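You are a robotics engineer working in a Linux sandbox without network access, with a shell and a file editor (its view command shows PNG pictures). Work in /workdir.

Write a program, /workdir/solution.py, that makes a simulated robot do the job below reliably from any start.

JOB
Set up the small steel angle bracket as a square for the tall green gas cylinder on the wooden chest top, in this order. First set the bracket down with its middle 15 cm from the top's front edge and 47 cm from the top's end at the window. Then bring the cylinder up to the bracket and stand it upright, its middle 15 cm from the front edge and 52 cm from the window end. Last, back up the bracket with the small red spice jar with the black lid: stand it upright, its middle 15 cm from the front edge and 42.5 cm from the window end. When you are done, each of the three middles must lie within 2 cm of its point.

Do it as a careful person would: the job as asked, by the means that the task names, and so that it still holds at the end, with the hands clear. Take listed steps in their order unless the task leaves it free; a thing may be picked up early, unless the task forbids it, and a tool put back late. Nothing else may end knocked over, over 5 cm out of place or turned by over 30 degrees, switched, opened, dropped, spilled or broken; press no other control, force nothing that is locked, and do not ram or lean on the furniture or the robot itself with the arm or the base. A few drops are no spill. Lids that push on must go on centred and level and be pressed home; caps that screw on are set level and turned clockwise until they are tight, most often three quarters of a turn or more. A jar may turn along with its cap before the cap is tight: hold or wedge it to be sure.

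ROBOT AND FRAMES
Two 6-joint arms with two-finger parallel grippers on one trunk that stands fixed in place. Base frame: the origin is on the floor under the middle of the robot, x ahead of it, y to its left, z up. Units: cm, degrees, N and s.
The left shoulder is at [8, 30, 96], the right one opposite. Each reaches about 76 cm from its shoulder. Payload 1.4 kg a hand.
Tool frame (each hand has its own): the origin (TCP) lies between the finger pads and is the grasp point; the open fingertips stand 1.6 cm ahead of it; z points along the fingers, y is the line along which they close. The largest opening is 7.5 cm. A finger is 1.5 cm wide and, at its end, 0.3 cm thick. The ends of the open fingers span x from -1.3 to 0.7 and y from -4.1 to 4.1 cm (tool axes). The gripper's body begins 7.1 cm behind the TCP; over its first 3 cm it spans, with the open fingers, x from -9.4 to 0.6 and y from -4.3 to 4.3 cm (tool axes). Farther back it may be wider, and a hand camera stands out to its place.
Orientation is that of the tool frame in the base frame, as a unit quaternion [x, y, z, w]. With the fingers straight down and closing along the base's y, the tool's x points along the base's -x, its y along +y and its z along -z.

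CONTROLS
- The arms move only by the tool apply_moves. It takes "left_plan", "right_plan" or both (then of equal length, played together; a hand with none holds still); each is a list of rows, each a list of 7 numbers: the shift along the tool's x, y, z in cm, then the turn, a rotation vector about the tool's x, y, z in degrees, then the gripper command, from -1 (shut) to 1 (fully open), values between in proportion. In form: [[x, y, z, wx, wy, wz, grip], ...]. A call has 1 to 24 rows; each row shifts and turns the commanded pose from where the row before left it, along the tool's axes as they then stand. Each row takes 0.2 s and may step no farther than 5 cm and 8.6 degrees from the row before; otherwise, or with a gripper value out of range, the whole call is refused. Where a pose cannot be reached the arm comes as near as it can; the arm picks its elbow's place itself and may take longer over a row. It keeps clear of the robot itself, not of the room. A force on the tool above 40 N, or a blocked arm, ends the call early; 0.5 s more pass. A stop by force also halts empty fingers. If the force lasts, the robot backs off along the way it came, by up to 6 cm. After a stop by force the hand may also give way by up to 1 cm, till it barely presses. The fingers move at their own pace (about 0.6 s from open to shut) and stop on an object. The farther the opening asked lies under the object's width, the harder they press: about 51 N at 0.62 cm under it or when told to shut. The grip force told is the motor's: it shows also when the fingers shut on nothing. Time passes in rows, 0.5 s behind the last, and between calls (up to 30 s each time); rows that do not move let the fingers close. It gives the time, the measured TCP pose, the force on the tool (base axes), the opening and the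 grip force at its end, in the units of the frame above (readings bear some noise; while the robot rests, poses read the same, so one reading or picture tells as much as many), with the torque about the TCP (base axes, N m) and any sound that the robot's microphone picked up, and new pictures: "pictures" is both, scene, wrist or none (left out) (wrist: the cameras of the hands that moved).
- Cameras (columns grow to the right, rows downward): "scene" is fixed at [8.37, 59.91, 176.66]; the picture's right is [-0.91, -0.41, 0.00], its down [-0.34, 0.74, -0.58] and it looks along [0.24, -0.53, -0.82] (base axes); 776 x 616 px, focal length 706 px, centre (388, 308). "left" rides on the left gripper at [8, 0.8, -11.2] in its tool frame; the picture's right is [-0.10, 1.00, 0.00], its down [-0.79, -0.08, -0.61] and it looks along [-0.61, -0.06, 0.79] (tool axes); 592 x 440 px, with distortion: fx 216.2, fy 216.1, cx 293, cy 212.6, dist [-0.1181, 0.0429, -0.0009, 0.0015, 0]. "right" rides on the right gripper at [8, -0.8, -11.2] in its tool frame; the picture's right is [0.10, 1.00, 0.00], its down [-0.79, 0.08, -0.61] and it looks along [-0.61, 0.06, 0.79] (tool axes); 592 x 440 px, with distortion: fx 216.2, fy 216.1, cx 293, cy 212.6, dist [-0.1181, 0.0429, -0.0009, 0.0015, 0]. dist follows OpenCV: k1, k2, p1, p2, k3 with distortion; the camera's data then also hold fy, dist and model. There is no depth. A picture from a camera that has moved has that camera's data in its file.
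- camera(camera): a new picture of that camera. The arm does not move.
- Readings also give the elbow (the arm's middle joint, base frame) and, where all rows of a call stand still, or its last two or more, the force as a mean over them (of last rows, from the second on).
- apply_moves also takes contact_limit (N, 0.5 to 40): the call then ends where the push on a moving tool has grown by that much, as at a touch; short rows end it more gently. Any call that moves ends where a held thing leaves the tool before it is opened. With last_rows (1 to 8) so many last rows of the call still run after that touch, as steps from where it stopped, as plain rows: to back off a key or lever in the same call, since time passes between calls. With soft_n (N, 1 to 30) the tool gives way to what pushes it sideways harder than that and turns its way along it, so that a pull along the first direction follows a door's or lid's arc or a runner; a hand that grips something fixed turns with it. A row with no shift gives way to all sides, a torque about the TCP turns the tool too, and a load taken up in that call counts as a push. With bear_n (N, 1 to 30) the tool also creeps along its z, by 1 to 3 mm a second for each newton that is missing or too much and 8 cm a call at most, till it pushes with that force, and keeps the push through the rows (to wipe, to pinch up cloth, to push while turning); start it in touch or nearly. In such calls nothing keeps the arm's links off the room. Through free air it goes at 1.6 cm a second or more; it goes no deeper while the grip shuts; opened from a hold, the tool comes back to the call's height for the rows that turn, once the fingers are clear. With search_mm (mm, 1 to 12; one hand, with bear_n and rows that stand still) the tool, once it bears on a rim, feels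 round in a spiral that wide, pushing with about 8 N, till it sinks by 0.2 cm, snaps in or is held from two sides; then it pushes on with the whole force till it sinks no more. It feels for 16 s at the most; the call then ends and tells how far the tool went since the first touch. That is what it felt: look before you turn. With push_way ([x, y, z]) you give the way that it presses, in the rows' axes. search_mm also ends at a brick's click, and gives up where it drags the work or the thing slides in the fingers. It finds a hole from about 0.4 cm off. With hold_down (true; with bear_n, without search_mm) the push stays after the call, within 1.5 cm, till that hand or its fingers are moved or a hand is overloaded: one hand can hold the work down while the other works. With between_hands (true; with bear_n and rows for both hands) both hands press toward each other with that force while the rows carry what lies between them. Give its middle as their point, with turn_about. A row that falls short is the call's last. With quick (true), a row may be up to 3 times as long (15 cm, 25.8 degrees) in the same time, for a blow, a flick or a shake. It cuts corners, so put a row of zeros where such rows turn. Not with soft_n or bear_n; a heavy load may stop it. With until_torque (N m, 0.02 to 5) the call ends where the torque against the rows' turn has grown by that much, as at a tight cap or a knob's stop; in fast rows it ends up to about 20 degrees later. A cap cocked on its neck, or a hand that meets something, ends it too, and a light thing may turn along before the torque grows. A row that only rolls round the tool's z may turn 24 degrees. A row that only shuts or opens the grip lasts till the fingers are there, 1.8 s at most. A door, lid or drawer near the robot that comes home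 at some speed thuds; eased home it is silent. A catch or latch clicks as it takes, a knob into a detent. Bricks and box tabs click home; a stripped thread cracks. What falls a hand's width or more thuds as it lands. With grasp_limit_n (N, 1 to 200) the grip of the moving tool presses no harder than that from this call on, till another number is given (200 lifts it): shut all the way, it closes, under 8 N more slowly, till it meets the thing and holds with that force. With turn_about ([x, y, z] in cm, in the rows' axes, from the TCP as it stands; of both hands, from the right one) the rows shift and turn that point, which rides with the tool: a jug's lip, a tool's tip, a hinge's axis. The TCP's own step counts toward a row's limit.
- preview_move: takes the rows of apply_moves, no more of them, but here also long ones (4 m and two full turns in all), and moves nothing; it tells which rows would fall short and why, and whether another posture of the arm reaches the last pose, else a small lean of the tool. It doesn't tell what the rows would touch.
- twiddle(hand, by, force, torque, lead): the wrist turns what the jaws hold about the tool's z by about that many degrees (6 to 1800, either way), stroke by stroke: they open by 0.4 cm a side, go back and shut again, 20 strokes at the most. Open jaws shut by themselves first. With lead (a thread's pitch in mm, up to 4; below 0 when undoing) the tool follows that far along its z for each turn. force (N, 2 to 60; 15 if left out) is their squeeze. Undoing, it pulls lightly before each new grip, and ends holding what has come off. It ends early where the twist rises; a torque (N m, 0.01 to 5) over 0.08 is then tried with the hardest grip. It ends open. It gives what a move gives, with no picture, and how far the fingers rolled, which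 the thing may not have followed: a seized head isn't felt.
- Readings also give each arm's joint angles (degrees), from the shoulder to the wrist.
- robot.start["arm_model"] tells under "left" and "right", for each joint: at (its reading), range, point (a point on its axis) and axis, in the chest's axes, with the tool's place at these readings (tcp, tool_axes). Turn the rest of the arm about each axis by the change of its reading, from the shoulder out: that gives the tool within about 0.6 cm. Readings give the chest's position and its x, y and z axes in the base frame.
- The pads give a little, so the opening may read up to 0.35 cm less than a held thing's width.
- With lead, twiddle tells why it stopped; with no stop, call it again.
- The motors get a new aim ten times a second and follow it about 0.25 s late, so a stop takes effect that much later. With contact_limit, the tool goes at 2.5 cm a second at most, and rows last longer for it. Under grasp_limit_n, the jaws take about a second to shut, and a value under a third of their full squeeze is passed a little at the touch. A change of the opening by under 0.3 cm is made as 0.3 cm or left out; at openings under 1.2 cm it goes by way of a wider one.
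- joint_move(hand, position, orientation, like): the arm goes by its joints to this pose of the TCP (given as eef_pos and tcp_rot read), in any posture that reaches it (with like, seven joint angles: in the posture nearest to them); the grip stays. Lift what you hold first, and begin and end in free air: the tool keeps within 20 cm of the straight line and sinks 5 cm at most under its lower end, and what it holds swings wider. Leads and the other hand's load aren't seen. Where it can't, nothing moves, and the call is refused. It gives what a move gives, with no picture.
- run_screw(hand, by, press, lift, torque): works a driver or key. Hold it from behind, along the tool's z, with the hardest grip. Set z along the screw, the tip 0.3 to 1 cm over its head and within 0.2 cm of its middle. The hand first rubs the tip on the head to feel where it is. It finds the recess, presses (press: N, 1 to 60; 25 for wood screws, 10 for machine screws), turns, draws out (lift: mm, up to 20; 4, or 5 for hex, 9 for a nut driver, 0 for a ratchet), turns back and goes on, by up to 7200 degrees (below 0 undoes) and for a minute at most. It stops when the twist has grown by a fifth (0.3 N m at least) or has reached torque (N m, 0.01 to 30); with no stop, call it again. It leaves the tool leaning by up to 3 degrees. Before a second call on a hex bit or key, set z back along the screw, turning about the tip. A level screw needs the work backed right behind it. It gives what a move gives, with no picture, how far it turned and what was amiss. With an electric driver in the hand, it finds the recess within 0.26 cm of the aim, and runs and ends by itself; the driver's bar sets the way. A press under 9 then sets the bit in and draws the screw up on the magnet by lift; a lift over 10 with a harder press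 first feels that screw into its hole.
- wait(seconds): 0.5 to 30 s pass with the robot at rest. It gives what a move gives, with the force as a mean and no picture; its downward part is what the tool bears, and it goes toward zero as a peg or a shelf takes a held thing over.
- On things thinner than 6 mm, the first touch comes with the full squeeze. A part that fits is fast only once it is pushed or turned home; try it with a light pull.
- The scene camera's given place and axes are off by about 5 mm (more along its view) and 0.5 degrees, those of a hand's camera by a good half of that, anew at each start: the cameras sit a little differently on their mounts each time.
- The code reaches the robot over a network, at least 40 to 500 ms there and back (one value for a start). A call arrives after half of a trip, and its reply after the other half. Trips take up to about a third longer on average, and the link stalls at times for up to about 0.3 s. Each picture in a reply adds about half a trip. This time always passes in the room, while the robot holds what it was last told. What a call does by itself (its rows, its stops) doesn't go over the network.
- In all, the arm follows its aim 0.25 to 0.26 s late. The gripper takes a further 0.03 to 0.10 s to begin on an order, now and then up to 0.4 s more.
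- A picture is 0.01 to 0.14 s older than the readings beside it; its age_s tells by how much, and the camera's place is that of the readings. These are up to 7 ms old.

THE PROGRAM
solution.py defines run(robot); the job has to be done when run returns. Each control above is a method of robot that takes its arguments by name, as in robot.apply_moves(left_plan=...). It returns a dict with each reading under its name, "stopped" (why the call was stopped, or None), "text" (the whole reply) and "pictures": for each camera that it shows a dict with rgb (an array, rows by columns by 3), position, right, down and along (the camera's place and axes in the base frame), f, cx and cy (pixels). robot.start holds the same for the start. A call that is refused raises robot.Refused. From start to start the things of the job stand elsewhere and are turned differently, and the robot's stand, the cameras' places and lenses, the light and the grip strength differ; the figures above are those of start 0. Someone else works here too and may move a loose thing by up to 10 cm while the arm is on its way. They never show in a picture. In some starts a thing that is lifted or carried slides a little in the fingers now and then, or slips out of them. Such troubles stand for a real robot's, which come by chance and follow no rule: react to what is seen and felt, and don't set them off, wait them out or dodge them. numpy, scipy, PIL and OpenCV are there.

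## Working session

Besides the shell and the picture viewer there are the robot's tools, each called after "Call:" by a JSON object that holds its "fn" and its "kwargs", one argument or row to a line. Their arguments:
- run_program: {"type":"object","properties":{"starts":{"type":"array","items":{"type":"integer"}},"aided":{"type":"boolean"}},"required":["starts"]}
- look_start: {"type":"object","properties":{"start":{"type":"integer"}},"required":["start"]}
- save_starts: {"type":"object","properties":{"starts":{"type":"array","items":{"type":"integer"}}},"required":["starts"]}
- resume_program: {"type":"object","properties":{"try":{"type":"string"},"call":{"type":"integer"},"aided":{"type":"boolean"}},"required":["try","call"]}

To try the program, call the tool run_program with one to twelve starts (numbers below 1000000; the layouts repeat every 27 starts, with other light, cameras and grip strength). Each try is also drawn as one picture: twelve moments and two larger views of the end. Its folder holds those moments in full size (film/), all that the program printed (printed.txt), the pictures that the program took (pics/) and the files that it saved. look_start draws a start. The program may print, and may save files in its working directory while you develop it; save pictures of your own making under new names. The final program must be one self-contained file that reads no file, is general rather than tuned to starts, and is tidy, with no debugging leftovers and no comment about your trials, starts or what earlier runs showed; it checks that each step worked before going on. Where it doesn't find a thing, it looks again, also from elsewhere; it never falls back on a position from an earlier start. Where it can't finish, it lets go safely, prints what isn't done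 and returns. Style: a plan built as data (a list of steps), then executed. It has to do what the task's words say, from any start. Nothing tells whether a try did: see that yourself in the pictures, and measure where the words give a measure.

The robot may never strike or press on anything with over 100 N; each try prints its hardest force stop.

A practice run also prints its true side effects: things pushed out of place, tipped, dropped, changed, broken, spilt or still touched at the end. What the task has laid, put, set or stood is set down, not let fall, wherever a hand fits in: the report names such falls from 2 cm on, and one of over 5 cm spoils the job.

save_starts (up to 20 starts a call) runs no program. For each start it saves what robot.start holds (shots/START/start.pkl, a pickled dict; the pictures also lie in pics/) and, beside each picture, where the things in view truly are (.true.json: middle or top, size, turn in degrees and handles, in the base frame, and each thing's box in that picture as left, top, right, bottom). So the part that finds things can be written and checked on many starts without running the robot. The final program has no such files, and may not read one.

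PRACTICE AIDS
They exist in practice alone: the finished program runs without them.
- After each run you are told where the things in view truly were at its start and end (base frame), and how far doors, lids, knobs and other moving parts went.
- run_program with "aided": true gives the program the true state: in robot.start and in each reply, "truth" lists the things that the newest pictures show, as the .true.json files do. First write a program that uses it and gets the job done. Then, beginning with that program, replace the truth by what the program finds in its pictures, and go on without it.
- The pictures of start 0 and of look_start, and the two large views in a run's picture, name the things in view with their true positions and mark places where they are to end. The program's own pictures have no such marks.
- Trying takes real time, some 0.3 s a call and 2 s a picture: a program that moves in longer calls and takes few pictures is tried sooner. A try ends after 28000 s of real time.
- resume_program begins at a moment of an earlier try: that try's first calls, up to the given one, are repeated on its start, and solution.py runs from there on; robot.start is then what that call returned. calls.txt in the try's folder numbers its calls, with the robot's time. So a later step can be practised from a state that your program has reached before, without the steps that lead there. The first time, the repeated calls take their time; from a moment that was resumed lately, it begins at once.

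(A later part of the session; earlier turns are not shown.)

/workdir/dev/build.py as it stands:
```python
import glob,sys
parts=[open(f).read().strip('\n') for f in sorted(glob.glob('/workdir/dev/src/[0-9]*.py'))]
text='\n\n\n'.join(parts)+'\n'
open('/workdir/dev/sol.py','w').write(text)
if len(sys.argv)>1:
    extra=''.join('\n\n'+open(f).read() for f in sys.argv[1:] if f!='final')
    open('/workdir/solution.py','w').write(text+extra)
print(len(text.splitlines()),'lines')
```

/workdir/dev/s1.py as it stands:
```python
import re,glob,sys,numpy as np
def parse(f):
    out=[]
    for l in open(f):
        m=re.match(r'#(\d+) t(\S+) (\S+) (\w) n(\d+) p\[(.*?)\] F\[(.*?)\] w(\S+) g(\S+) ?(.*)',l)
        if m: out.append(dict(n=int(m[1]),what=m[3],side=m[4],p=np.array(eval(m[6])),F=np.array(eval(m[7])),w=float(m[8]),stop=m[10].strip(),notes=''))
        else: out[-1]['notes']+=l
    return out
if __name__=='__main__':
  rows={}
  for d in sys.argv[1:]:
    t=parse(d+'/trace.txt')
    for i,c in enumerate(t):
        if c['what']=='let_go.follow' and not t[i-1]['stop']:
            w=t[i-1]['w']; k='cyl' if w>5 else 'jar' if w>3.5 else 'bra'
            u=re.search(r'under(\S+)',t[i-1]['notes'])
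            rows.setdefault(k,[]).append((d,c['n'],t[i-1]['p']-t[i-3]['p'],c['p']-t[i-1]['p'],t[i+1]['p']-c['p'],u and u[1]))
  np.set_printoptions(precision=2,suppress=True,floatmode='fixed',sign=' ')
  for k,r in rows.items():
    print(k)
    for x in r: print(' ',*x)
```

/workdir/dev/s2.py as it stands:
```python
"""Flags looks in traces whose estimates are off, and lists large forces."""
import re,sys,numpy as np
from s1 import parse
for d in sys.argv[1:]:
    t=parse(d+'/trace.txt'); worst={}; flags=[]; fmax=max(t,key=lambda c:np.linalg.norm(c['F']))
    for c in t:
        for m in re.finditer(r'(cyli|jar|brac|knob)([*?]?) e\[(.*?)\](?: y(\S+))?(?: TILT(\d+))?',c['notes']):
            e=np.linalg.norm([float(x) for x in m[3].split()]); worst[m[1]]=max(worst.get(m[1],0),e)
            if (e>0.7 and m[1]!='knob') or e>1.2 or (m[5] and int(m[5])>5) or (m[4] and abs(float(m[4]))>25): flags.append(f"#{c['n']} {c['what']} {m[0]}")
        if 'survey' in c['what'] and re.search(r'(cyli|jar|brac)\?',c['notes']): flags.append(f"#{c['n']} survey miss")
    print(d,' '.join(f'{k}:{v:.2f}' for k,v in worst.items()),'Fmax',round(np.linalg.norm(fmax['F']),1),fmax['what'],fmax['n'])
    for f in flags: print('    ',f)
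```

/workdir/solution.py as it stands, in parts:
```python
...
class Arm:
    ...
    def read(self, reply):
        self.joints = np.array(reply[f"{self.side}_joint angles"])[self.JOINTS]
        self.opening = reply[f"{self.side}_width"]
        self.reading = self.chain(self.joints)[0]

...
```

Call:
{"fn": "run_program", "kwargs": {
  "starts": [2013,2014,2015,2016,2017,2018,2019,2020,2021,2022,2023,2004],
  "aided": true
}}

```text
start 2013: the program ran to its end; ended at 142 s after 74 calls; force stops 0; side effects: none; picture: runs/023_start2013/film.png
truly, at the start (base frame, cm): angle bracket middle [45.9, -11.8, 90.0], turned 179.0 degrees; canning chest top top [55.0, 0.0, 88.5], turned -90.0 degrees; soda gas cylinder middle [50.2, 18.2, 98.2], turned -4.0 degrees; paprika jar middle [50.0, -22.7, 92.2], turned -76.0 degrees; spare wooden knob middle [46.1, 28.0, 89.8], turned 90.0 degrees; right canning chest top drawer middle [48.3, -25.0, 69.3], slid to 0.0 (shut 0.0, open 17.5); left canning chest top drawer middle [48.3, 25.0, 69.3], slid to 0.0 (shut 0.0, open 17.5)
truly, at the end (base frame, cm): angle bracket middle [53.0, -3.9, 90.0], turned 179.0 degrees; canning chest top top [55.0, 0.0, 88.5], turned -90.0 degrees; soda gas cylinder middle [52.8, 1.0, 98.2], turned -20.0 degrees; paprika jar middle [53.3, -8.1, 92.2], turned -60.0 degrees; spare wooden knob middle [46.1, 28.0, 89.8], turned 90.0 degrees; left canning chest top drawer middle [48.3, 25.0, 69.3], slid to 0.0 (shut 0.0, open 17.5); right canning chest top drawer middle [48.3, -25.0, 69.3], slid to 0.0 (shut 0.0, open 17.5)
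truly, parts that move: right canning chest top drawer slides from 0 (shut) to 175 (open) mm: 0 at the start, 0 to 0 on the way, 0 at the end; left canning chest top drawer slides from 0 (shut) to 175 (open) mm: 0 at the start, 0 to 0 on the way, 0 at the end
Done: the bracket, the cylinder and the jar stand at their points.

start 2014: the program ran to its end; ended at 137 s after 75 calls; force stops 0; side effects: none; picture: runs/023_start2014/film.png
truly, at the start (base frame, cm): angle bracket middle [43.7, -12.0, 90.0], turned 90.0 degrees; canning chest top top [50.0, 0.0, 88.5], turned -90.0 degrees; soda gas cylinder middle [49.6, 18.0, 98.2], turned 167.0 degrees; paprika jar middle [43.7, -20.3, 92.2], turned -1.0 degrees; spare wooden knob middle [44.7, 28.0, 89.8], turned 90.0 degrees; right canning chest top drawer middle [43.3, -25.0, 69.3], slid to 0.0 (shut 0.0, open 17.5); left canning chest top drawer middle [43.3, 25.0, 69.3], slid to 0.0 (shut 0.0, open 17.5)
truly, at the end (base frame, cm): angle bracket middle [47.8, -3.7, 90.0], turned 90.0 degrees; canning chest top top [50.0, 0.0, 88.5], turned -90.0 degrees; soda gas cylinder middle [48.1, 1.0, 98.2], turned 148.0 degrees; paprika jar middle [48.2, -8.0, 92.2], turned 31.0 degrees; spare wooden knob middle [44.7, 28.0, 89.8], turned 90.0 degrees; left canning chest top drawer middle [43.3, 25.0, 69.3], slid to 0.0 (shut 0.0, open 17.5); right canning chest top drawer middle [43.3, -25.0, 69.3], slid to 0.0 (shut 0.0, open 17.5)
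truly, parts that move: right canning chest top drawer slides from 0 (shut) to 175 (open) mm: 0 at the start, 0 to 0 on the way, 0 at the end; left canning chest top drawer slides from 0 (shut) to 175 (open) mm: 0 at the start, 0 to 0 on the way, 0 at the end
Done: the bracket, the cylinder and the jar stand at their points.

start 2015: the program ran to its end; ended at 140 s after 75 calls; force stops 0; side effects: none; picture: runs/023_start2015/film.png
truly, at the start (base frame, cm): angle bracket middle [52.0, -12.4, 90.0], turned -115.0 degrees; canning chest top top [60.0, 0.0, 88.5], turned -90.0 degrees; soda gas cylinder middle [54.4, 14.4, 98.2], turned -85.0 degrees; paprika jar middle [53.8, -22.6, 92.2], turned -102.0 degrees; spare wooden knob middle [51.1, 28.0, 89.8], turned 90.0 degrees; right canning chest top drawer middle [53.3, -25.0, 69.3], slid to 0.0 (shut 0.0, open 17.5); left canning chest top drawer middle [53.3, 25.0, 69.3], slid to 0.0 (shut 0.0, open 17.5)
truly, at the end (base frame, cm): angle bracket middle [57.8, -3.9, 90.0], turned -75.0 degrees; soda gas cylinder middle [57.8, 1.3, 98.2], turned -96.0 degrees; paprika jar middle [58.2, -8.4, 92.2], turned -88.0 degrees; spare wooden knob middle [51.1, 28.0, 89.8], turned 90.0 degrees; right canning chest top drawer middle [53.3, -25.0, 69.3], slid to 0.0 (shut 0.0, open 17.5)
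truly, parts that move: right canning chest top drawer slides from 0 (shut) to 175 (open) mm: 0 at the start, 0 to 0 on the way, 0 at the end; left canning chest top drawer slides from 0 (shut) to 175 (open) mm: 0 at the start, 0 to 0 on the way, 0 at the end
Done: the bracket, the cylinder and the jar stand at their points.

start 2016: the program ran to its end; ended at 151 s after 71 calls; force stops 0; side effects: none; picture: runs/023_start2016/film.png
truly, at the start (base frame, cm): angle bracket middle [40.0, -17.0, 90.0], turned 90.0 degrees; canning chest top top [50.0, -5.0, 88.5], turned -90.0 degrees; soda gas cylinder middle [43.7, 13.7, 98.2], turned 91.0 degrees; paprika jar middle [43.7, -23.1, 92.2], turned -160.0 degrees; spare wooden knob middle [41.0, 23.0, 89.8], turned 90.0 degrees; right canning chest top drawer middle [43.3, -30.0, 69.3], slid to 0.0 (shut 0.0, open 17.5); left canning chest top drawer middle [43.3, 20.0, 69.3], slid to 0.0 (shut 0.0, open 17.5)
truly, at the end (base frame, cm): angle bracket middle [47.9, -9.0, 90.0], turned 90.0 degrees; canning chest top top [50.0, -5.0, 88.5], turned -90.0 degrees; soda gas cylinder middle [48.3, -4.2, 98.2], turned 75.0 degrees; paprika jar middle [48.2, -13.4, 92.2], turned -148.0 degrees; spare wooden knob middle [41.0, 23.0, 89.8], turned 90.0 degrees; right canning chest top drawer middle [43.3, -30.0, 69.3], slid to 0.0 (shut 0.0, open 17.5); left canning chest top drawer middle [43.3, 20.0, 69.3], slid to 0.0 (shut 0.0, open 17.5)
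truly, parts that move: right canning chest top drawer slides from 0 (shut) to 175 (open) mm: 0 at the start, 0 to 0 on the way, 0 at the end; left canning chest top drawer slides from 0 (shut) to 175 (open) mm: 0 at the start, 0 to 0 on the way, 0 at the end
Done: the bracket, the cylinder and the jar stand at their points.

start 2017: the program ran to its end; ended at 195 s after 102 calls; force stops 0; side effects: none; picture: runs/023_start2017/film.png
truly, at the start (base frame, cm): angle bracket middle [46.6, -16.0, 90.0], turned -159.0 degrees; canning chest top top [55.0, -5.0, 88.5], turned -90.0 degrees; soda gas cylinder middle [53.2, 16.4, 98.2], turned -84.0 degrees; paprika jar middle [49.6, -27.1, 92.2], turned -167.0 degrees; spare wooden knob middle [49.7, 23.0, 89.8], turned 90.0 degrees; right canning chest top drawer middle [48.3, -30.0, 69.3], slid to 0.0 (shut 0.0, open 17.5); left canning chest top drawer middle [48.3, 20.0, 69.3], slid to 0.0 (shut 0.0, open 17.5)
truly, at the end (base frame, cm): angle bracket middle [52.9, -8.9, 90.0], turned 178.0 degrees; canning chest top top [55.0, -5.0, 88.5], turned -90.0 degrees; soda gas cylinder middle [53.2, -4.4, 98.2], turned -104.0 degrees; paprika jar middle [53.2, -13.4, 92.2], turned -151.0 degrees; spare wooden knob middle [49.7, 23.0, 89.8], turned 90.0 degrees; right canning chest top drawer middle [48.3, -30.0, 69.3], slid to 0.0 (shut 0.0, open 17.5); left canning chest top drawer middle [48.3, 20.0, 69.3], slid to 0.0 (shut 0.0, open 17.5)
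truly, parts that move: right canning chest top drawer slides from 0 (shut) to 175 (open) mm: 0 at the start, 0 to 0 on the way, 0 at the end; left canning chest top drawer slides from 0 (shut) to 175 (open) mm: 0 at the start, 0 to 0 on the way, 0 at the end
Trying again: the angle bracket is not where it was.
Done: the bracket, the cylinder and the jar stand at their points.

start 2018: the program ran to its end; ended at 153 s after 76 calls; force stops 0; side effects: none; picture: runs/023_start2018/film.png
truly, at the start (base frame, cm): angle bracket middle [46.1, -7.0, 90.0], turned 90.0 degrees; canning chest top top [55.0, 5.0, 88.5], turned -90.0 degrees; soda gas cylinder middle [48.8, 18.4, 98.2], turned -86.0 degrees; paprika jar middle [51.1, -13.1, 92.2], turned 65.0 degrees; spare wooden knob middle [47.1, 33.0, 89.8], turned 90.0 degrees; left canning chest top drawer middle [48.3, 30.0, 69.3], slid to 0.0 (shut 0.0, open 17.5); right canning chest top drawer middle [48.3, -20.0, 69.3], slid to 0.0 (shut 0.0, open 17.5)
truly, at the end (base frame, cm): angle bracket middle [52.9, 1.3, 90.0], turned 90.0 degrees; canning chest top top [55.0, 5.0, 88.5], turned -90.0 degrees; soda gas cylinder middle [53.0, 6.4, 98.2], turned -98.0 degrees; paprika jar middle [53.4, -3.2, 92.2], turned 88.0 degrees; spare wooden knob middle [47.1, 33.0, 89.8], turned 90.0 degrees; left canning chest top drawer middle [48.3, 30.0, 69.3], slid to 0.0 (shut 0.0, open 17.5); right canning chest top drawer middle [48.3, -20.0, 69.3], slid to 0.0 (shut 0.0, open 17.5)
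truly, parts that move: left canning chest top drawer slides from 0 (shut) to 175 (open) mm: 0 at the start, 0 to 0 on the way, 0 at the end; right canning chest top drawer slides from 0 (shut) to 175 (open) mm: 0 at the start, 0 to 0 on the way, 0 at the end
Trying again: the spice jar is not where it was.
Done: the bracket, the cylinder and the jar stand at their points.

start 2019: the program ran to its end; ended at 191 s after 90 calls; force stops 0; side effects: none; picture: runs/023_start2019/film.png
truly, at the start (base frame, cm): angle bracket middle [47.0, -12.6, 90.0], turned -3.0 degrees; canning chest top top [55.0, 0.0, 88.5], turned -90.0 degrees; soda gas cylinder middle [48.6, 14.9, 98.2], turned -172.0 degrees; paprika jar middle [47.7, -20.3, 92.2], turned -19.0 degrees; spare wooden knob middle [48.0, 26.7, 89.8], turned 90.0 degrees; right canning chest top drawer middle [48.3, -25.0, 69.3], slid to 0.0 (shut 0.0, open 17.5); left canning chest top drawer middle [48.3, 25.0, 69.3], slid to 0.0 (shut 0.0, open 17.5)
truly, at the end (base frame, cm): angle bracket middle [53.2, -3.8, 90.0], turned 0.0 degrees; canning chest top top [55.0, 0.0, 88.5], turned -90.0 degrees; soda gas cylinder middle [53.1, 0.8, 98.2], turned -169.0 degrees; paprika jar middle [52.9, -8.4, 92.2], turned -5.0 degrees; spare wooden knob middle [48.0, 26.7, 89.8], turned 90.0 degrees; right canning chest top drawer middle [48.3, -25.0, 69.3], slid to 0.0 (shut 0.0, open 17.5); left canning chest top drawer middle [48.3, 25.0, 69.3], slid to 0.0 (shut 0.0, open 17.5)
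truly, parts that move: right canning chest top drawer slides from 0 (shut) to 175 (open) mm: 0 at the start, 0 to 0 on the way, 0 at the end; left canning chest top drawer slides from 0 (shut) to 175 (open) mm: 0 at the start, 0 to 0 on the way, 0 at the end
Trying again: the gas cylinder has left the fingers.
Done: the bracket, the cylinder and the jar stand at their points.

start 2020: the program ran to its end; ended at 140 s after 77 calls; force stops 0; side effects: none; picture: runs/023_start2020/film.png
truly, at the start (base frame, cm): angle bracket middle [45.5, -7.0, 90.0], turned 90.0 degrees; canning chest top top [55.0, 5.0, 88.5], turned -90.0 degrees; soda gas cylinder middle [47.2, 18.6, 98.2], turned -94.0 degrees; paprika jar middle [47.6, -12.9, 92.2], turned -97.0 degrees; spare wooden knob middle [46.5, 33.0, 89.8], turned 90.0 degrees; left canning chest top drawer middle [48.3, 30.0, 69.3], slid to 0.0 (shut 0.0, open 17.5); right canning chest top drawer middle [48.3, -20.0, 69.3], slid to 0.0 (shut 0.0, open 17.5)
truly, at the end (base frame, cm): angle bracket middle [53.0, 1.0, 90.0], turned 90.0 degrees; canning chest top top [55.0, 5.0, 88.5], turned -90.0 degrees; soda gas cylinder middle [53.2, 6.0, 98.2], turned -108.0 degrees; paprika jar middle [53.5, -3.2, 92.2], turned -90.0 degrees; spare wooden knob middle [46.5, 33.0, 89.8], turned 90.0 degrees; left canning chest top drawer middle [48.3, 30.0, 69.3], slid to 0.0 (shut 0.0, open 17.5); right canning chest top drawer middle [48.3, -20.0, 69.3], slid to 0.0 (shut 0.0, open 17.5)
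truly, parts that move: left canning chest top drawer slides from 0 (shut) to 175 (open) mm: 0 at the start, 0 to 0 on the way, 0 at the end; right canning chest top drawer slides from 0 (shut) to 175 (open) mm: 0 at the start, 0 to 0 on the way, 0 at the end
Trying again: the angle bracket is not where it was.
Done: the bracket, the cylinder and the jar stand at their points.

start 2021: the program ran to its end; ended at 129 s after 73 calls; force stops 0; side effects: none; picture: runs/023_start2021/film.png
truly, at the start (base frame, cm): angle bracket middle [40.7, -17.0, 90.0], turned 90.0 degrees; canning chest top top [50.0, -5.0, 88.5], turned -90.0 degrees; soda gas cylinder middle [43.7, 13.6, 98.2], turned 168.0 degrees; paprika jar middle [44.4, -24.3, 92.2], turned 9.0 degrees; spare wooden knob middle [41.7, 23.0, 89.8], turned 90.0 degrees; right canning chest top drawer middle [43.3, -30.0, 69.3], slid to 0.0 (shut 0.0, open 17.5); left canning chest top drawer middle [43.3, 20.0, 69.3], slid to 0.0 (shut 0.0, open 17.5)
truly, at the end (base frame, cm): angle bracket middle [47.9, -9.1, 90.0], turned 90.0 degrees; canning chest top top [50.0, -5.0, 88.5], turned -90.0 degrees; soda gas cylinder middle [47.9, -3.7, 98.2], turned 152.0 degrees; paprika jar middle [48.3, -13.5, 92.2], turned 22.0 degrees; spare wooden knob middle [41.7, 23.0, 89.8], turned 90.0 degrees; right canning chest top drawer middle [43.3, -30.0, 69.3], slid to 0.0 (shut 0.0, open 17.5); left canning chest top drawer middle [43.3, 20.0, 69.3], slid to 0.0 (shut 0.0, open 17.5)
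truly, parts that move: right canning chest top drawer slides from 0 (shut) to 175 (open) mm: 0 at the start, 0 to 0 on the way, 0 at the end; left canning chest top drawer slides from 0 (shut) to 175 (open) mm: 0 at the start, 0 to 0 on the way, 0 at the end
Done: the bracket, the cylinder and the jar stand at their points.

start 2022: the program ran to its end; ended at 184 s after 102 calls; force stops 0; side effects: none; picture: runs/023_start2022/film.png
truly, at the start (base frame, cm): angle bracket middle [53.5, -17.0, 90.0], turned 90.0 degrees; canning chest top top [60.0, -5.0, 88.5], turned -90.0 degrees; soda gas cylinder middle [60.5, 16.6, 98.2], turned 171.0 degrees; paprika jar middle [55.2, -27.3, 92.2], turned -61.0 degrees; spare wooden knob middle [54.5, 23.0, 89.8], turned 90.0 degrees; right canning chest top drawer middle [53.3, -30.0, 69.3], slid to 0.0 (shut 0.0, open 17.5); left canning chest top drawer middle [53.3, 20.0, 69.3], slid to 0.0 (shut 0.0, open 17.5)
truly, at the end (base frame, cm): angle bracket middle [57.9, -9.0, 90.0], turned 89.0 degrees; canning chest top top [60.0, -5.0, 88.5], turned -90.0 degrees; soda gas cylinder middle [58.0, -4.0, 98.2], turned 151.0 degrees; paprika jar middle [58.4, -13.4, 92.2], turned -45.0 degrees; spare wooden knob middle [54.5, 23.0, 89.8], turned 90.0 degrees; right canning chest top drawer middle [53.3, -30.0, 69.3], slid to 0.0 (shut 0.0, open 17.5)
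truly, parts that move: right canning chest top drawer slides from 0 (shut) to 175 (open) mm: 0 at the start, 0 to 0 on the way, 0 at the end; left canning chest top drawer slides from 0 (shut) to 175 (open) mm: 0 at the start, 0 to 0 on the way, 0 at the end
Trying again: the angle bracket is not where it was.
Done: the bracket, the cylinder and the jar stand at their points.

start 2023: the program ran to its end; ended at 170 s after 79 calls; force stops 0; side effects: none; picture: runs/023_start2023/film.png
truly, at the start (base frame, cm): angle bracket middle [45.5, -18.3, 90.0], turned -6.0 degrees; canning chest top top [55.0, -5.0, 88.5], turned -90.0 degrees; soda gas cylinder middle [48.7, 13.2, 98.2], turned -172.0 degrees; paprika jar middle [47.6, -26.0, 92.2], turned 90.0 degrees; spare wooden knob middle [45.6, 23.0, 89.8], turned 90.0 degrees; right canning chest top drawer middle [48.3, -30.0, 69.3], slid to 0.0 (shut 0.0, open 17.5); left canning chest top drawer middle [48.3, 20.0, 69.3], slid to 0.0 (shut 0.0, open 17.5)
truly, at the end (base frame, cm): angle bracket middle [53.1, -9.0, 90.0], turned -1.0 degrees; canning chest top top [55.0, -5.0, 88.5], turned -90.0 degrees; soda gas cylinder middle [53.1, -4.4, 98.2], turned 174.0 degrees; paprika jar middle [53.5, -13.5, 92.2], turned 118.0 degrees; spare wooden knob middle [45.6, 23.0, 89.8], turned 90.0 degrees; right canning chest top drawer middle [48.3, -30.0, 69.3], slid to 0.0 (shut 0.0, open 17.5); left canning chest top drawer middle [48.3, 20.0, 69.3], slid to 0.0 (shut 0.0, open 17.5)
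truly, parts that move: right canning chest top drawer slides from 0 (shut) to 175 (open) mm: 0 at the start, 0 to 0 on the way, 0 at the end; left canning chest top drawer slides from 0 (shut) to 175 (open) mm: 0 at the start, 0 to 0 on the way, 0 at the end
Trying again: the angle bracket is not where it was.
Done: the bracket, the cylinder and the jar stand at their points.

start 2004: the program ran to its end; ended at 124 s after 67 calls; force stops 0; side effects: none; picture: runs/023_start2004/film.png
truly, at the start (base frame, cm): angle bracket middle [43.6, -16.5, 90.0], turned 74.0 degrees; canning chest top top [50.0, -5.0, 88.5], turned -90.0 degrees; soda gas cylinder middle [49.4, 8.3, 98.2], turned -96.0 degrees; paprika jar middle [45.2, -23.9, 92.2], turned -1.0 degrees; spare wooden knob middle [41.1, 23.0, 89.8], turned 90.0 degrees; left canning chest top drawer middle [43.3, 20.0, 69.3], slid to 0.0 (shut 0.0, open 17.5); right canning chest top drawer middle [43.3, -30.0, 69.3], slid to 0.0 (shut 0.0, open 17.5)
truly, at the end (base frame, cm): angle bracket middle [47.8, -9.0, 90.0], turned 90.0 degrees; canning chest top top [50.0, -5.0, 88.5], turned -90.0 degrees; soda gas cylinder middle [48.1, -3.9, 98.2], turned -108.0 degrees; paprika jar middle [48.2, -13.5, 92.2], turned 11.0 degrees; spare wooden knob middle [41.1, 23.0, 89.8], turned 90.0 degrees; right canning chest top drawer middle [43.3, -30.0, 69.3], slid to 0.0 (shut 0.0, open 17.5); left canning chest top drawer middle [43.3, 20.0, 69.3], slid to 0.0 (shut 0.0, open 17.5)
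truly, parts that move: left canning chest top drawer slides from 0 (shut) to 175 (open) mm: 0 at the start, 0 to 0 on the way, 0 at the end; right canning chest top drawer slides from 0 (shut) to 175 (open) mm: 0 at the start, 0 to 0 on the way, 0 at the end
Done: the bracket, the cylinder and the jar stand at their points.
```

```bash
cd /workdir/runs; export PYTHONPATH=/workdir/dev; python ../dev/s2.py 023_*; grep -n "jar" 023_start2018/trace.txt | awk '{print}' | grep -o "^[0-9]*:\|jar[*?]* e\[[^]]*\][^@]*@\[[^]]*\]" | paste - - | tail -22; sed -n '/^#4[0-9] /,$p' 023_start2018/trace.txt | grep "^#" | cut -c1-110
```

```text
023_start2004 cyli:0.32 jar:0.29 brac:0.37 knob:0.16 Fmax 9.6 move.follow 34
023_start2013 cyli:0.21 jar:0.34 brac:0.35 knob:0.44 Fmax 13.3 move.follow 38
     #71 survey miss
023_start2014 cyli:0.25 jar:0.31 brac:0.53 knob:0.24 Fmax 10.6 check_hold.look 45
023_start2015 cyli:0.61 jar:0.36 brac:0.66 knob:0.07 Fmax 15.1 move.follow 44
023_start2016 cyli:0.28 jar:0.50 brac:0.35 knob:0.39 Fmax 11.6 move.follow 36
023_start2017 cyli:0.49 jar:0.19 brac:0.33 knob:0.17 Fmax 13.2 move.follow 71
023_start2018 cyli:0.13 jar:0.41 brac:0.29 knob:0.17 Fmax 11.2 move.follow 68
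023_start2019 cyli:6.37 jar:0.27 brac:0.20 knob:0.10 Fmax 11.6 move.follow 19
     #37 check_hold.look cyli* e[0.18 -0.03 6.37]
023_start2020 cyli:0.31 jar:0.39 brac:0.50 knob:0.43 Fmax 12.8 move.follow 25
023_start2021 cyli:0.59 jar:0.31 brac:0.61 Fmax 16.1 move.follow 42
023_start2022 cyli:0.20 jar:0.29 brac:0.36 knob:0.23 Fmax 17.1 move.follow 69
023_start2023 cyli:0.35 jar:0.26 brac:0.26 knob:0.09 Fmax 16.2 move.follow 48
36:	jar e[-0.30 -0.02 0.05] @[51.1, -13.1, 92.2]
40:	jar e[-0.26 0.01 0.05] @[51.1, -13.1, 92.2]
48:	jar e[-0.10 -0.06 0.05] @[51.1, -13.1, 92.2]
53:	jar e[-0.10 -0.06 0.05] @[51.1, -13.1, 92.2]
57:	jar e[-0.18 -0.03 0.05] @[51.1, -13.1, 92.2]
61:	jar e[-0.16 0.02 0.05] @[51.1, -13.1, 92.2]
66:	jar e[-0.06 0.06 0.05] @[51.1, -13.1, 92.2]
70:	jar e[-0.14 0.11 0.05] @[51.1, -13.1, 92.2]
74:	jar e[-0.19 0.12 0.05] @[51.1, -13.1, 92.2]
78:	jar e[-0.20 0.36 0.05] @[51.1, -13.1, 92.2]
86:	jar e[-0.09 -0.01 0.05] @[51.1, -13.1, 92.2]
91:	jar e[-0.10 -0.02 0.05] @[45.9, -21.0, 92.2]
96:	jar e[-0.13 -0.05 0.05] @[45.9, -21.0, 92.2]
101:	jar e[-0.13 -0.05 0.05] @[45.9, -21.0, 92.2]
105:	jar e[-0.12 -0.11 0.05] @[45.9, -21.0, 92.2]
109:	jar e[-0.31 -0.15 0.05] @[45.9, -21.0, 92.2]
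114:	jar* e[-0.21 -0.09 -0.06] TILT1 @[45.9, -21.2, 93.9]
118:	jar* e[-0.18 -0.09 -0.01] TILT1 @[48.3, -15.5, 93.8]
122:	jar* e[-0.26 -0.13 -0.03] TILT1 @[50.8, -9.6, 93.9]
126:	jar* e[-0.22 -0.17 0.04] TILT1 @[53.3, -3.3, 93.8]
130:	jar* e[-0.15 -0.17 -0.04] TILT1 @[53.4, -3.2, 92.3]
138:	jar e[-0.14 -0.11 0.05] @[53.4, -3.2, 92.2]
#40 t78.2 move.follow l n13 p[53.63, 5.95, 102.69] F[-5.1, 4.3, -7.7] w5.66 g58.7  
#41 t79.2 check_hold.look l n1 p[53.63, 5.94, 102.71] F[-4.7, 2.6, -7.6] w5.66 g58.7  
#42 t81.9 move.follow l n8 p[53.66, 5.98, 101.07] F[2.4, -2.6, 5.1] w5.66 g59.0  
#43 t82.9 check_hold.look l n1 p[53.66, 5.98, 101.06] F[0.9, -2.1, 3.2] w5.66 g59.2  
#44 t84.6 let_go.follow l n3 p[53.62, 5.92, 101.11] F[-0.1, -1.2, -0.4] w5.66 g58.9  
#45 t86.8 let_go.set_opening l n4 p[53.6, 5.88, 101.11] F[-0.8, 0.0, -0.6] w7.25 g0.0  
#46 t89.5 move.follow l n10 p[46.64, 9.68, 105.21] F[3.5, -2.2, 1.8] w7.25 g0.1  
#47 t93.1 move.follow l n14 p[21.98, 32.82, 102.3] F[0.0, -2.6, -1.5] w7.25 g0.0  
#48 t94.0 survey.look l n1 p[21.98, 32.83, 102.3] F[0.4, -1.4, -1.6] w7.25 g0.1  
#48 t94.0 survey.look r n1 p[22.08, -31.24, 101.74] F[0.0, 1.4, -0.2] w1.75 g0.1  
#49 t97.4 approach.set_opening r n4 p[22.04, -31.15, 101.75] F[0.8, -1.2, 0.9] w6.99 g0.1  
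#50 t100.3 move.follow r n11 p[44.62, -15.82, 98.83] F[-4.9, -2.6, -2.1] w6.99 g0.1  
#51 t101.3 approach.look r n1 p[44.62, -15.82, 98.84] F[-2.8, -2.8, -1.9] w6.99 g0.1  
#52 t104.7 move.follow r n11 p[22.1, -31.27, 101.78] F[0.7, 2.5, -2.9] w6.99 g0.0  
#53 t105.6 survey.look l n1 p[22.0, 32.84, 102.37] F[0.4, -1.3, -0.9] w7.25 g0.0  
#53 t105.6 survey.look r n1 p[22.1, -31.27, 101.79] F[0.2, 1.7, -3.1] w6.99 g0.0  
#54 t108.6 approach.set_opening r n4 p[22.11, -31.27, 101.81] F[0.0, 1.9, -2.3] w6.99 g0.0  
#55 t110.9 move.follow r n8 p[39.1, -22.6, 98.69] F[-1.0, -2.1, 0.8] w6.99 g0.0  
#56 t111.8 approach.look r n1 p[39.07, -22.53, 98.64] F[-0.9, -0.9, -0.1] w6.99 g0.1  
#57 t114.6 move.follow r n8 p[46.14, -21.09, 97.68] F[-7.5, -1.3, -2.6] w6.99 g0.1  
#58 t115.5 approach.look r n1 p[46.17, -21.13, 97.7] F[-3.5, -0.2, -1.3] w6.99 g0.2  
#59 t117.6 move.follow r n5 p[46.12, -21.29, 93.07] F[4.2, 0.6, 2.5] w6.99 g0.1  
#60 t118.5 approach.look r n1 p[46.09, -21.33, 93.0] F[-0.1, 1.4, 1.7] w6.99 g0.0  
#61 t120.7 grip.set_opening r n4 p[46.08, -21.32, 93.0] F[-0.7, 0.6, 1.7] w4.28 g59.4  
#62 t123.0 move.follow r n8 p[46.06, -21.42, 94.59] F[-3.3, -0.1, -3.5] w4.28 g58.8  
#63 t123.9 check_hold.look r n1 p[46.08, -21.42, 94.64] F[1.0, 0.9, -2.8] w4.28 g58.9  
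#64 t127.7 move.follow r n13 p[48.52, -15.64, 94.59] F[-6.5, -3.4, -1.2] w4.28 g59.0  
#65 t128.6 check_hold.look r n1 p[48.51, -15.64, 94.59] F[-3.2, -2.2, -1.6] w4.28 g58.6  
#66 t132.3 move.follow r n13 p[50.91, -9.78, 94.75] F[-3.8, -1.4, -0.2] w4.28 g58.6  
#67 t133.2 check_hold.look r n1 p[50.91, -9.78, 94.76] F[-3.6, -2.1, -1.0] w4.28 g59.4  
#68 t137.3 move.follow r n14 p[53.42, -3.58, 94.81] F[-9.5, -5.3, -2.5] w4.28 g59.2  
#69 t138.2 check_hold.look r n1 p[53.42, -3.54, 94.83] F[-3.2, -2.7, -0.7] w4.28 g59.1  
#70 t141.0 move.follow r n8 p[53.58, -3.44, 93.23] F[2.3, 1.5, 3.1] w4.28 g58.5  
#71 t141.9 check_hold.look r n1 p[53.58, -3.44, 93.23] F[2.2, 1.0, 1.9] w4.28 g58.6  
#72 t143.7 let_go.follow r n3 p[53.64, -3.58, 93.25] F[-3.3, -0.7, -1.4] w4.28 g59.0  
#73 t145.4 let_go.set_opening r n4 p[53.63, -3.58, 93.26] F[-3.5, -0.8, -2.5] w5.98 g0.0  
#74 t148.1 move.follow r n10 p[47.45, -6.96, 98.86] F[4.7, 1.5, -0.3] w5.98 g0.1  
#75 t151.9 move.follow r n15 p[21.87, -31.06, 101.85] F[0.6, 3.5, -1.1] w5.98 g0.0  
#76 t152.8 survey.look l n1 p[22.03, 32.87, 102.48] F[0.9, -0.8, -1.1] w7.25 g0.2  
#76 t152.8 survey.look r n1 p[21.87, -31.08, 101.86] F[1.5, 2.0, -2.0] w5.98 g0.2  
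```

```bash
cd /workdir/dev; python build.py final; cd ..; python -m py_compile solution.py && echo compiled; grep -n -i "truth\|pickle\|open(\|debug\|trial\b\|earlier\|start [0-9]" solution.py; awk 'length>110' solution.py | wc -l; python - <<'E'
import ast,re
src=open('/workdir/solution.py').read(); tree=ast.parse(src)
names=[n.name for n in ast.walk(tree) if isinstance(n,(ast.FunctionDef,ast.ClassDef))]+[t.id for n in tree.body if isinstance(n,ast.Assign) for t in ast.walk(n.targets[0]) if isinstance(t,ast.Name)]
print('unused:',[n for n in names if len(re.findall(r'\b'+n+r'\b',src))<2])
E
md5sum solution.py; tail -32 solution.py
```

```text
1279 lines
compiled
533:            def misses(trial):
534:                moved = self.project(points, nudged(start, trial[:3], trial[3:]))[0]
537:            def costs(trial):
538:                miss = misses(trial) / max(0.7, reach / 6)
539:                return np.r_[0.5 * np.sign(miss) * np.sqrt(np.log1p(miss ** 2)), prior @ trial]
725:        def matches(trial):
726:            pose = pose_of(*trial)
0
unused: ['run']
da99502967f8706d97510dbb773d9b16  solution.py
        raise Trouble(f"the {step.shape.name} cannot be brought to its point")

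    def execute(self, plan):
        """Works through the plan, checking all that is done after each move; gives the open steps."""
        self.prepare()
        done, undone = [], plan
        for count in range(MOST_MOVES + 3):
            try:
                self.let_go()
                self.survey([step.shape for step in plan])
                done = list(itertools.takewhile(lambda step: self.miss(step) <= TOLERANCE, done))
                undone = plan[len(done):]
                if not undone or count >= MOST_MOVES:
                    break
                if self.advance(plan, undone[0]):
                    done.append(undone[0])
            except (Trouble, ValueError) as trouble:
                print(f"Trying again: {trouble}.")
        return undone


def run(robot):
    try:
        undone = Worker(robot).execute(PLAN)
    except (Trouble, ValueError) as trouble:
        print(f"Stopping: {trouble}.")
        undone = PLAN
    for step in undone:
        print(f"Not done: the {step.shape.name} at {step.from_front} cm from the front edge "
              f"and {step.from_window} cm from the window end.")
    if not undone:
        print("Done: the bracket, the cylinder and the jar stand at their points.")
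```

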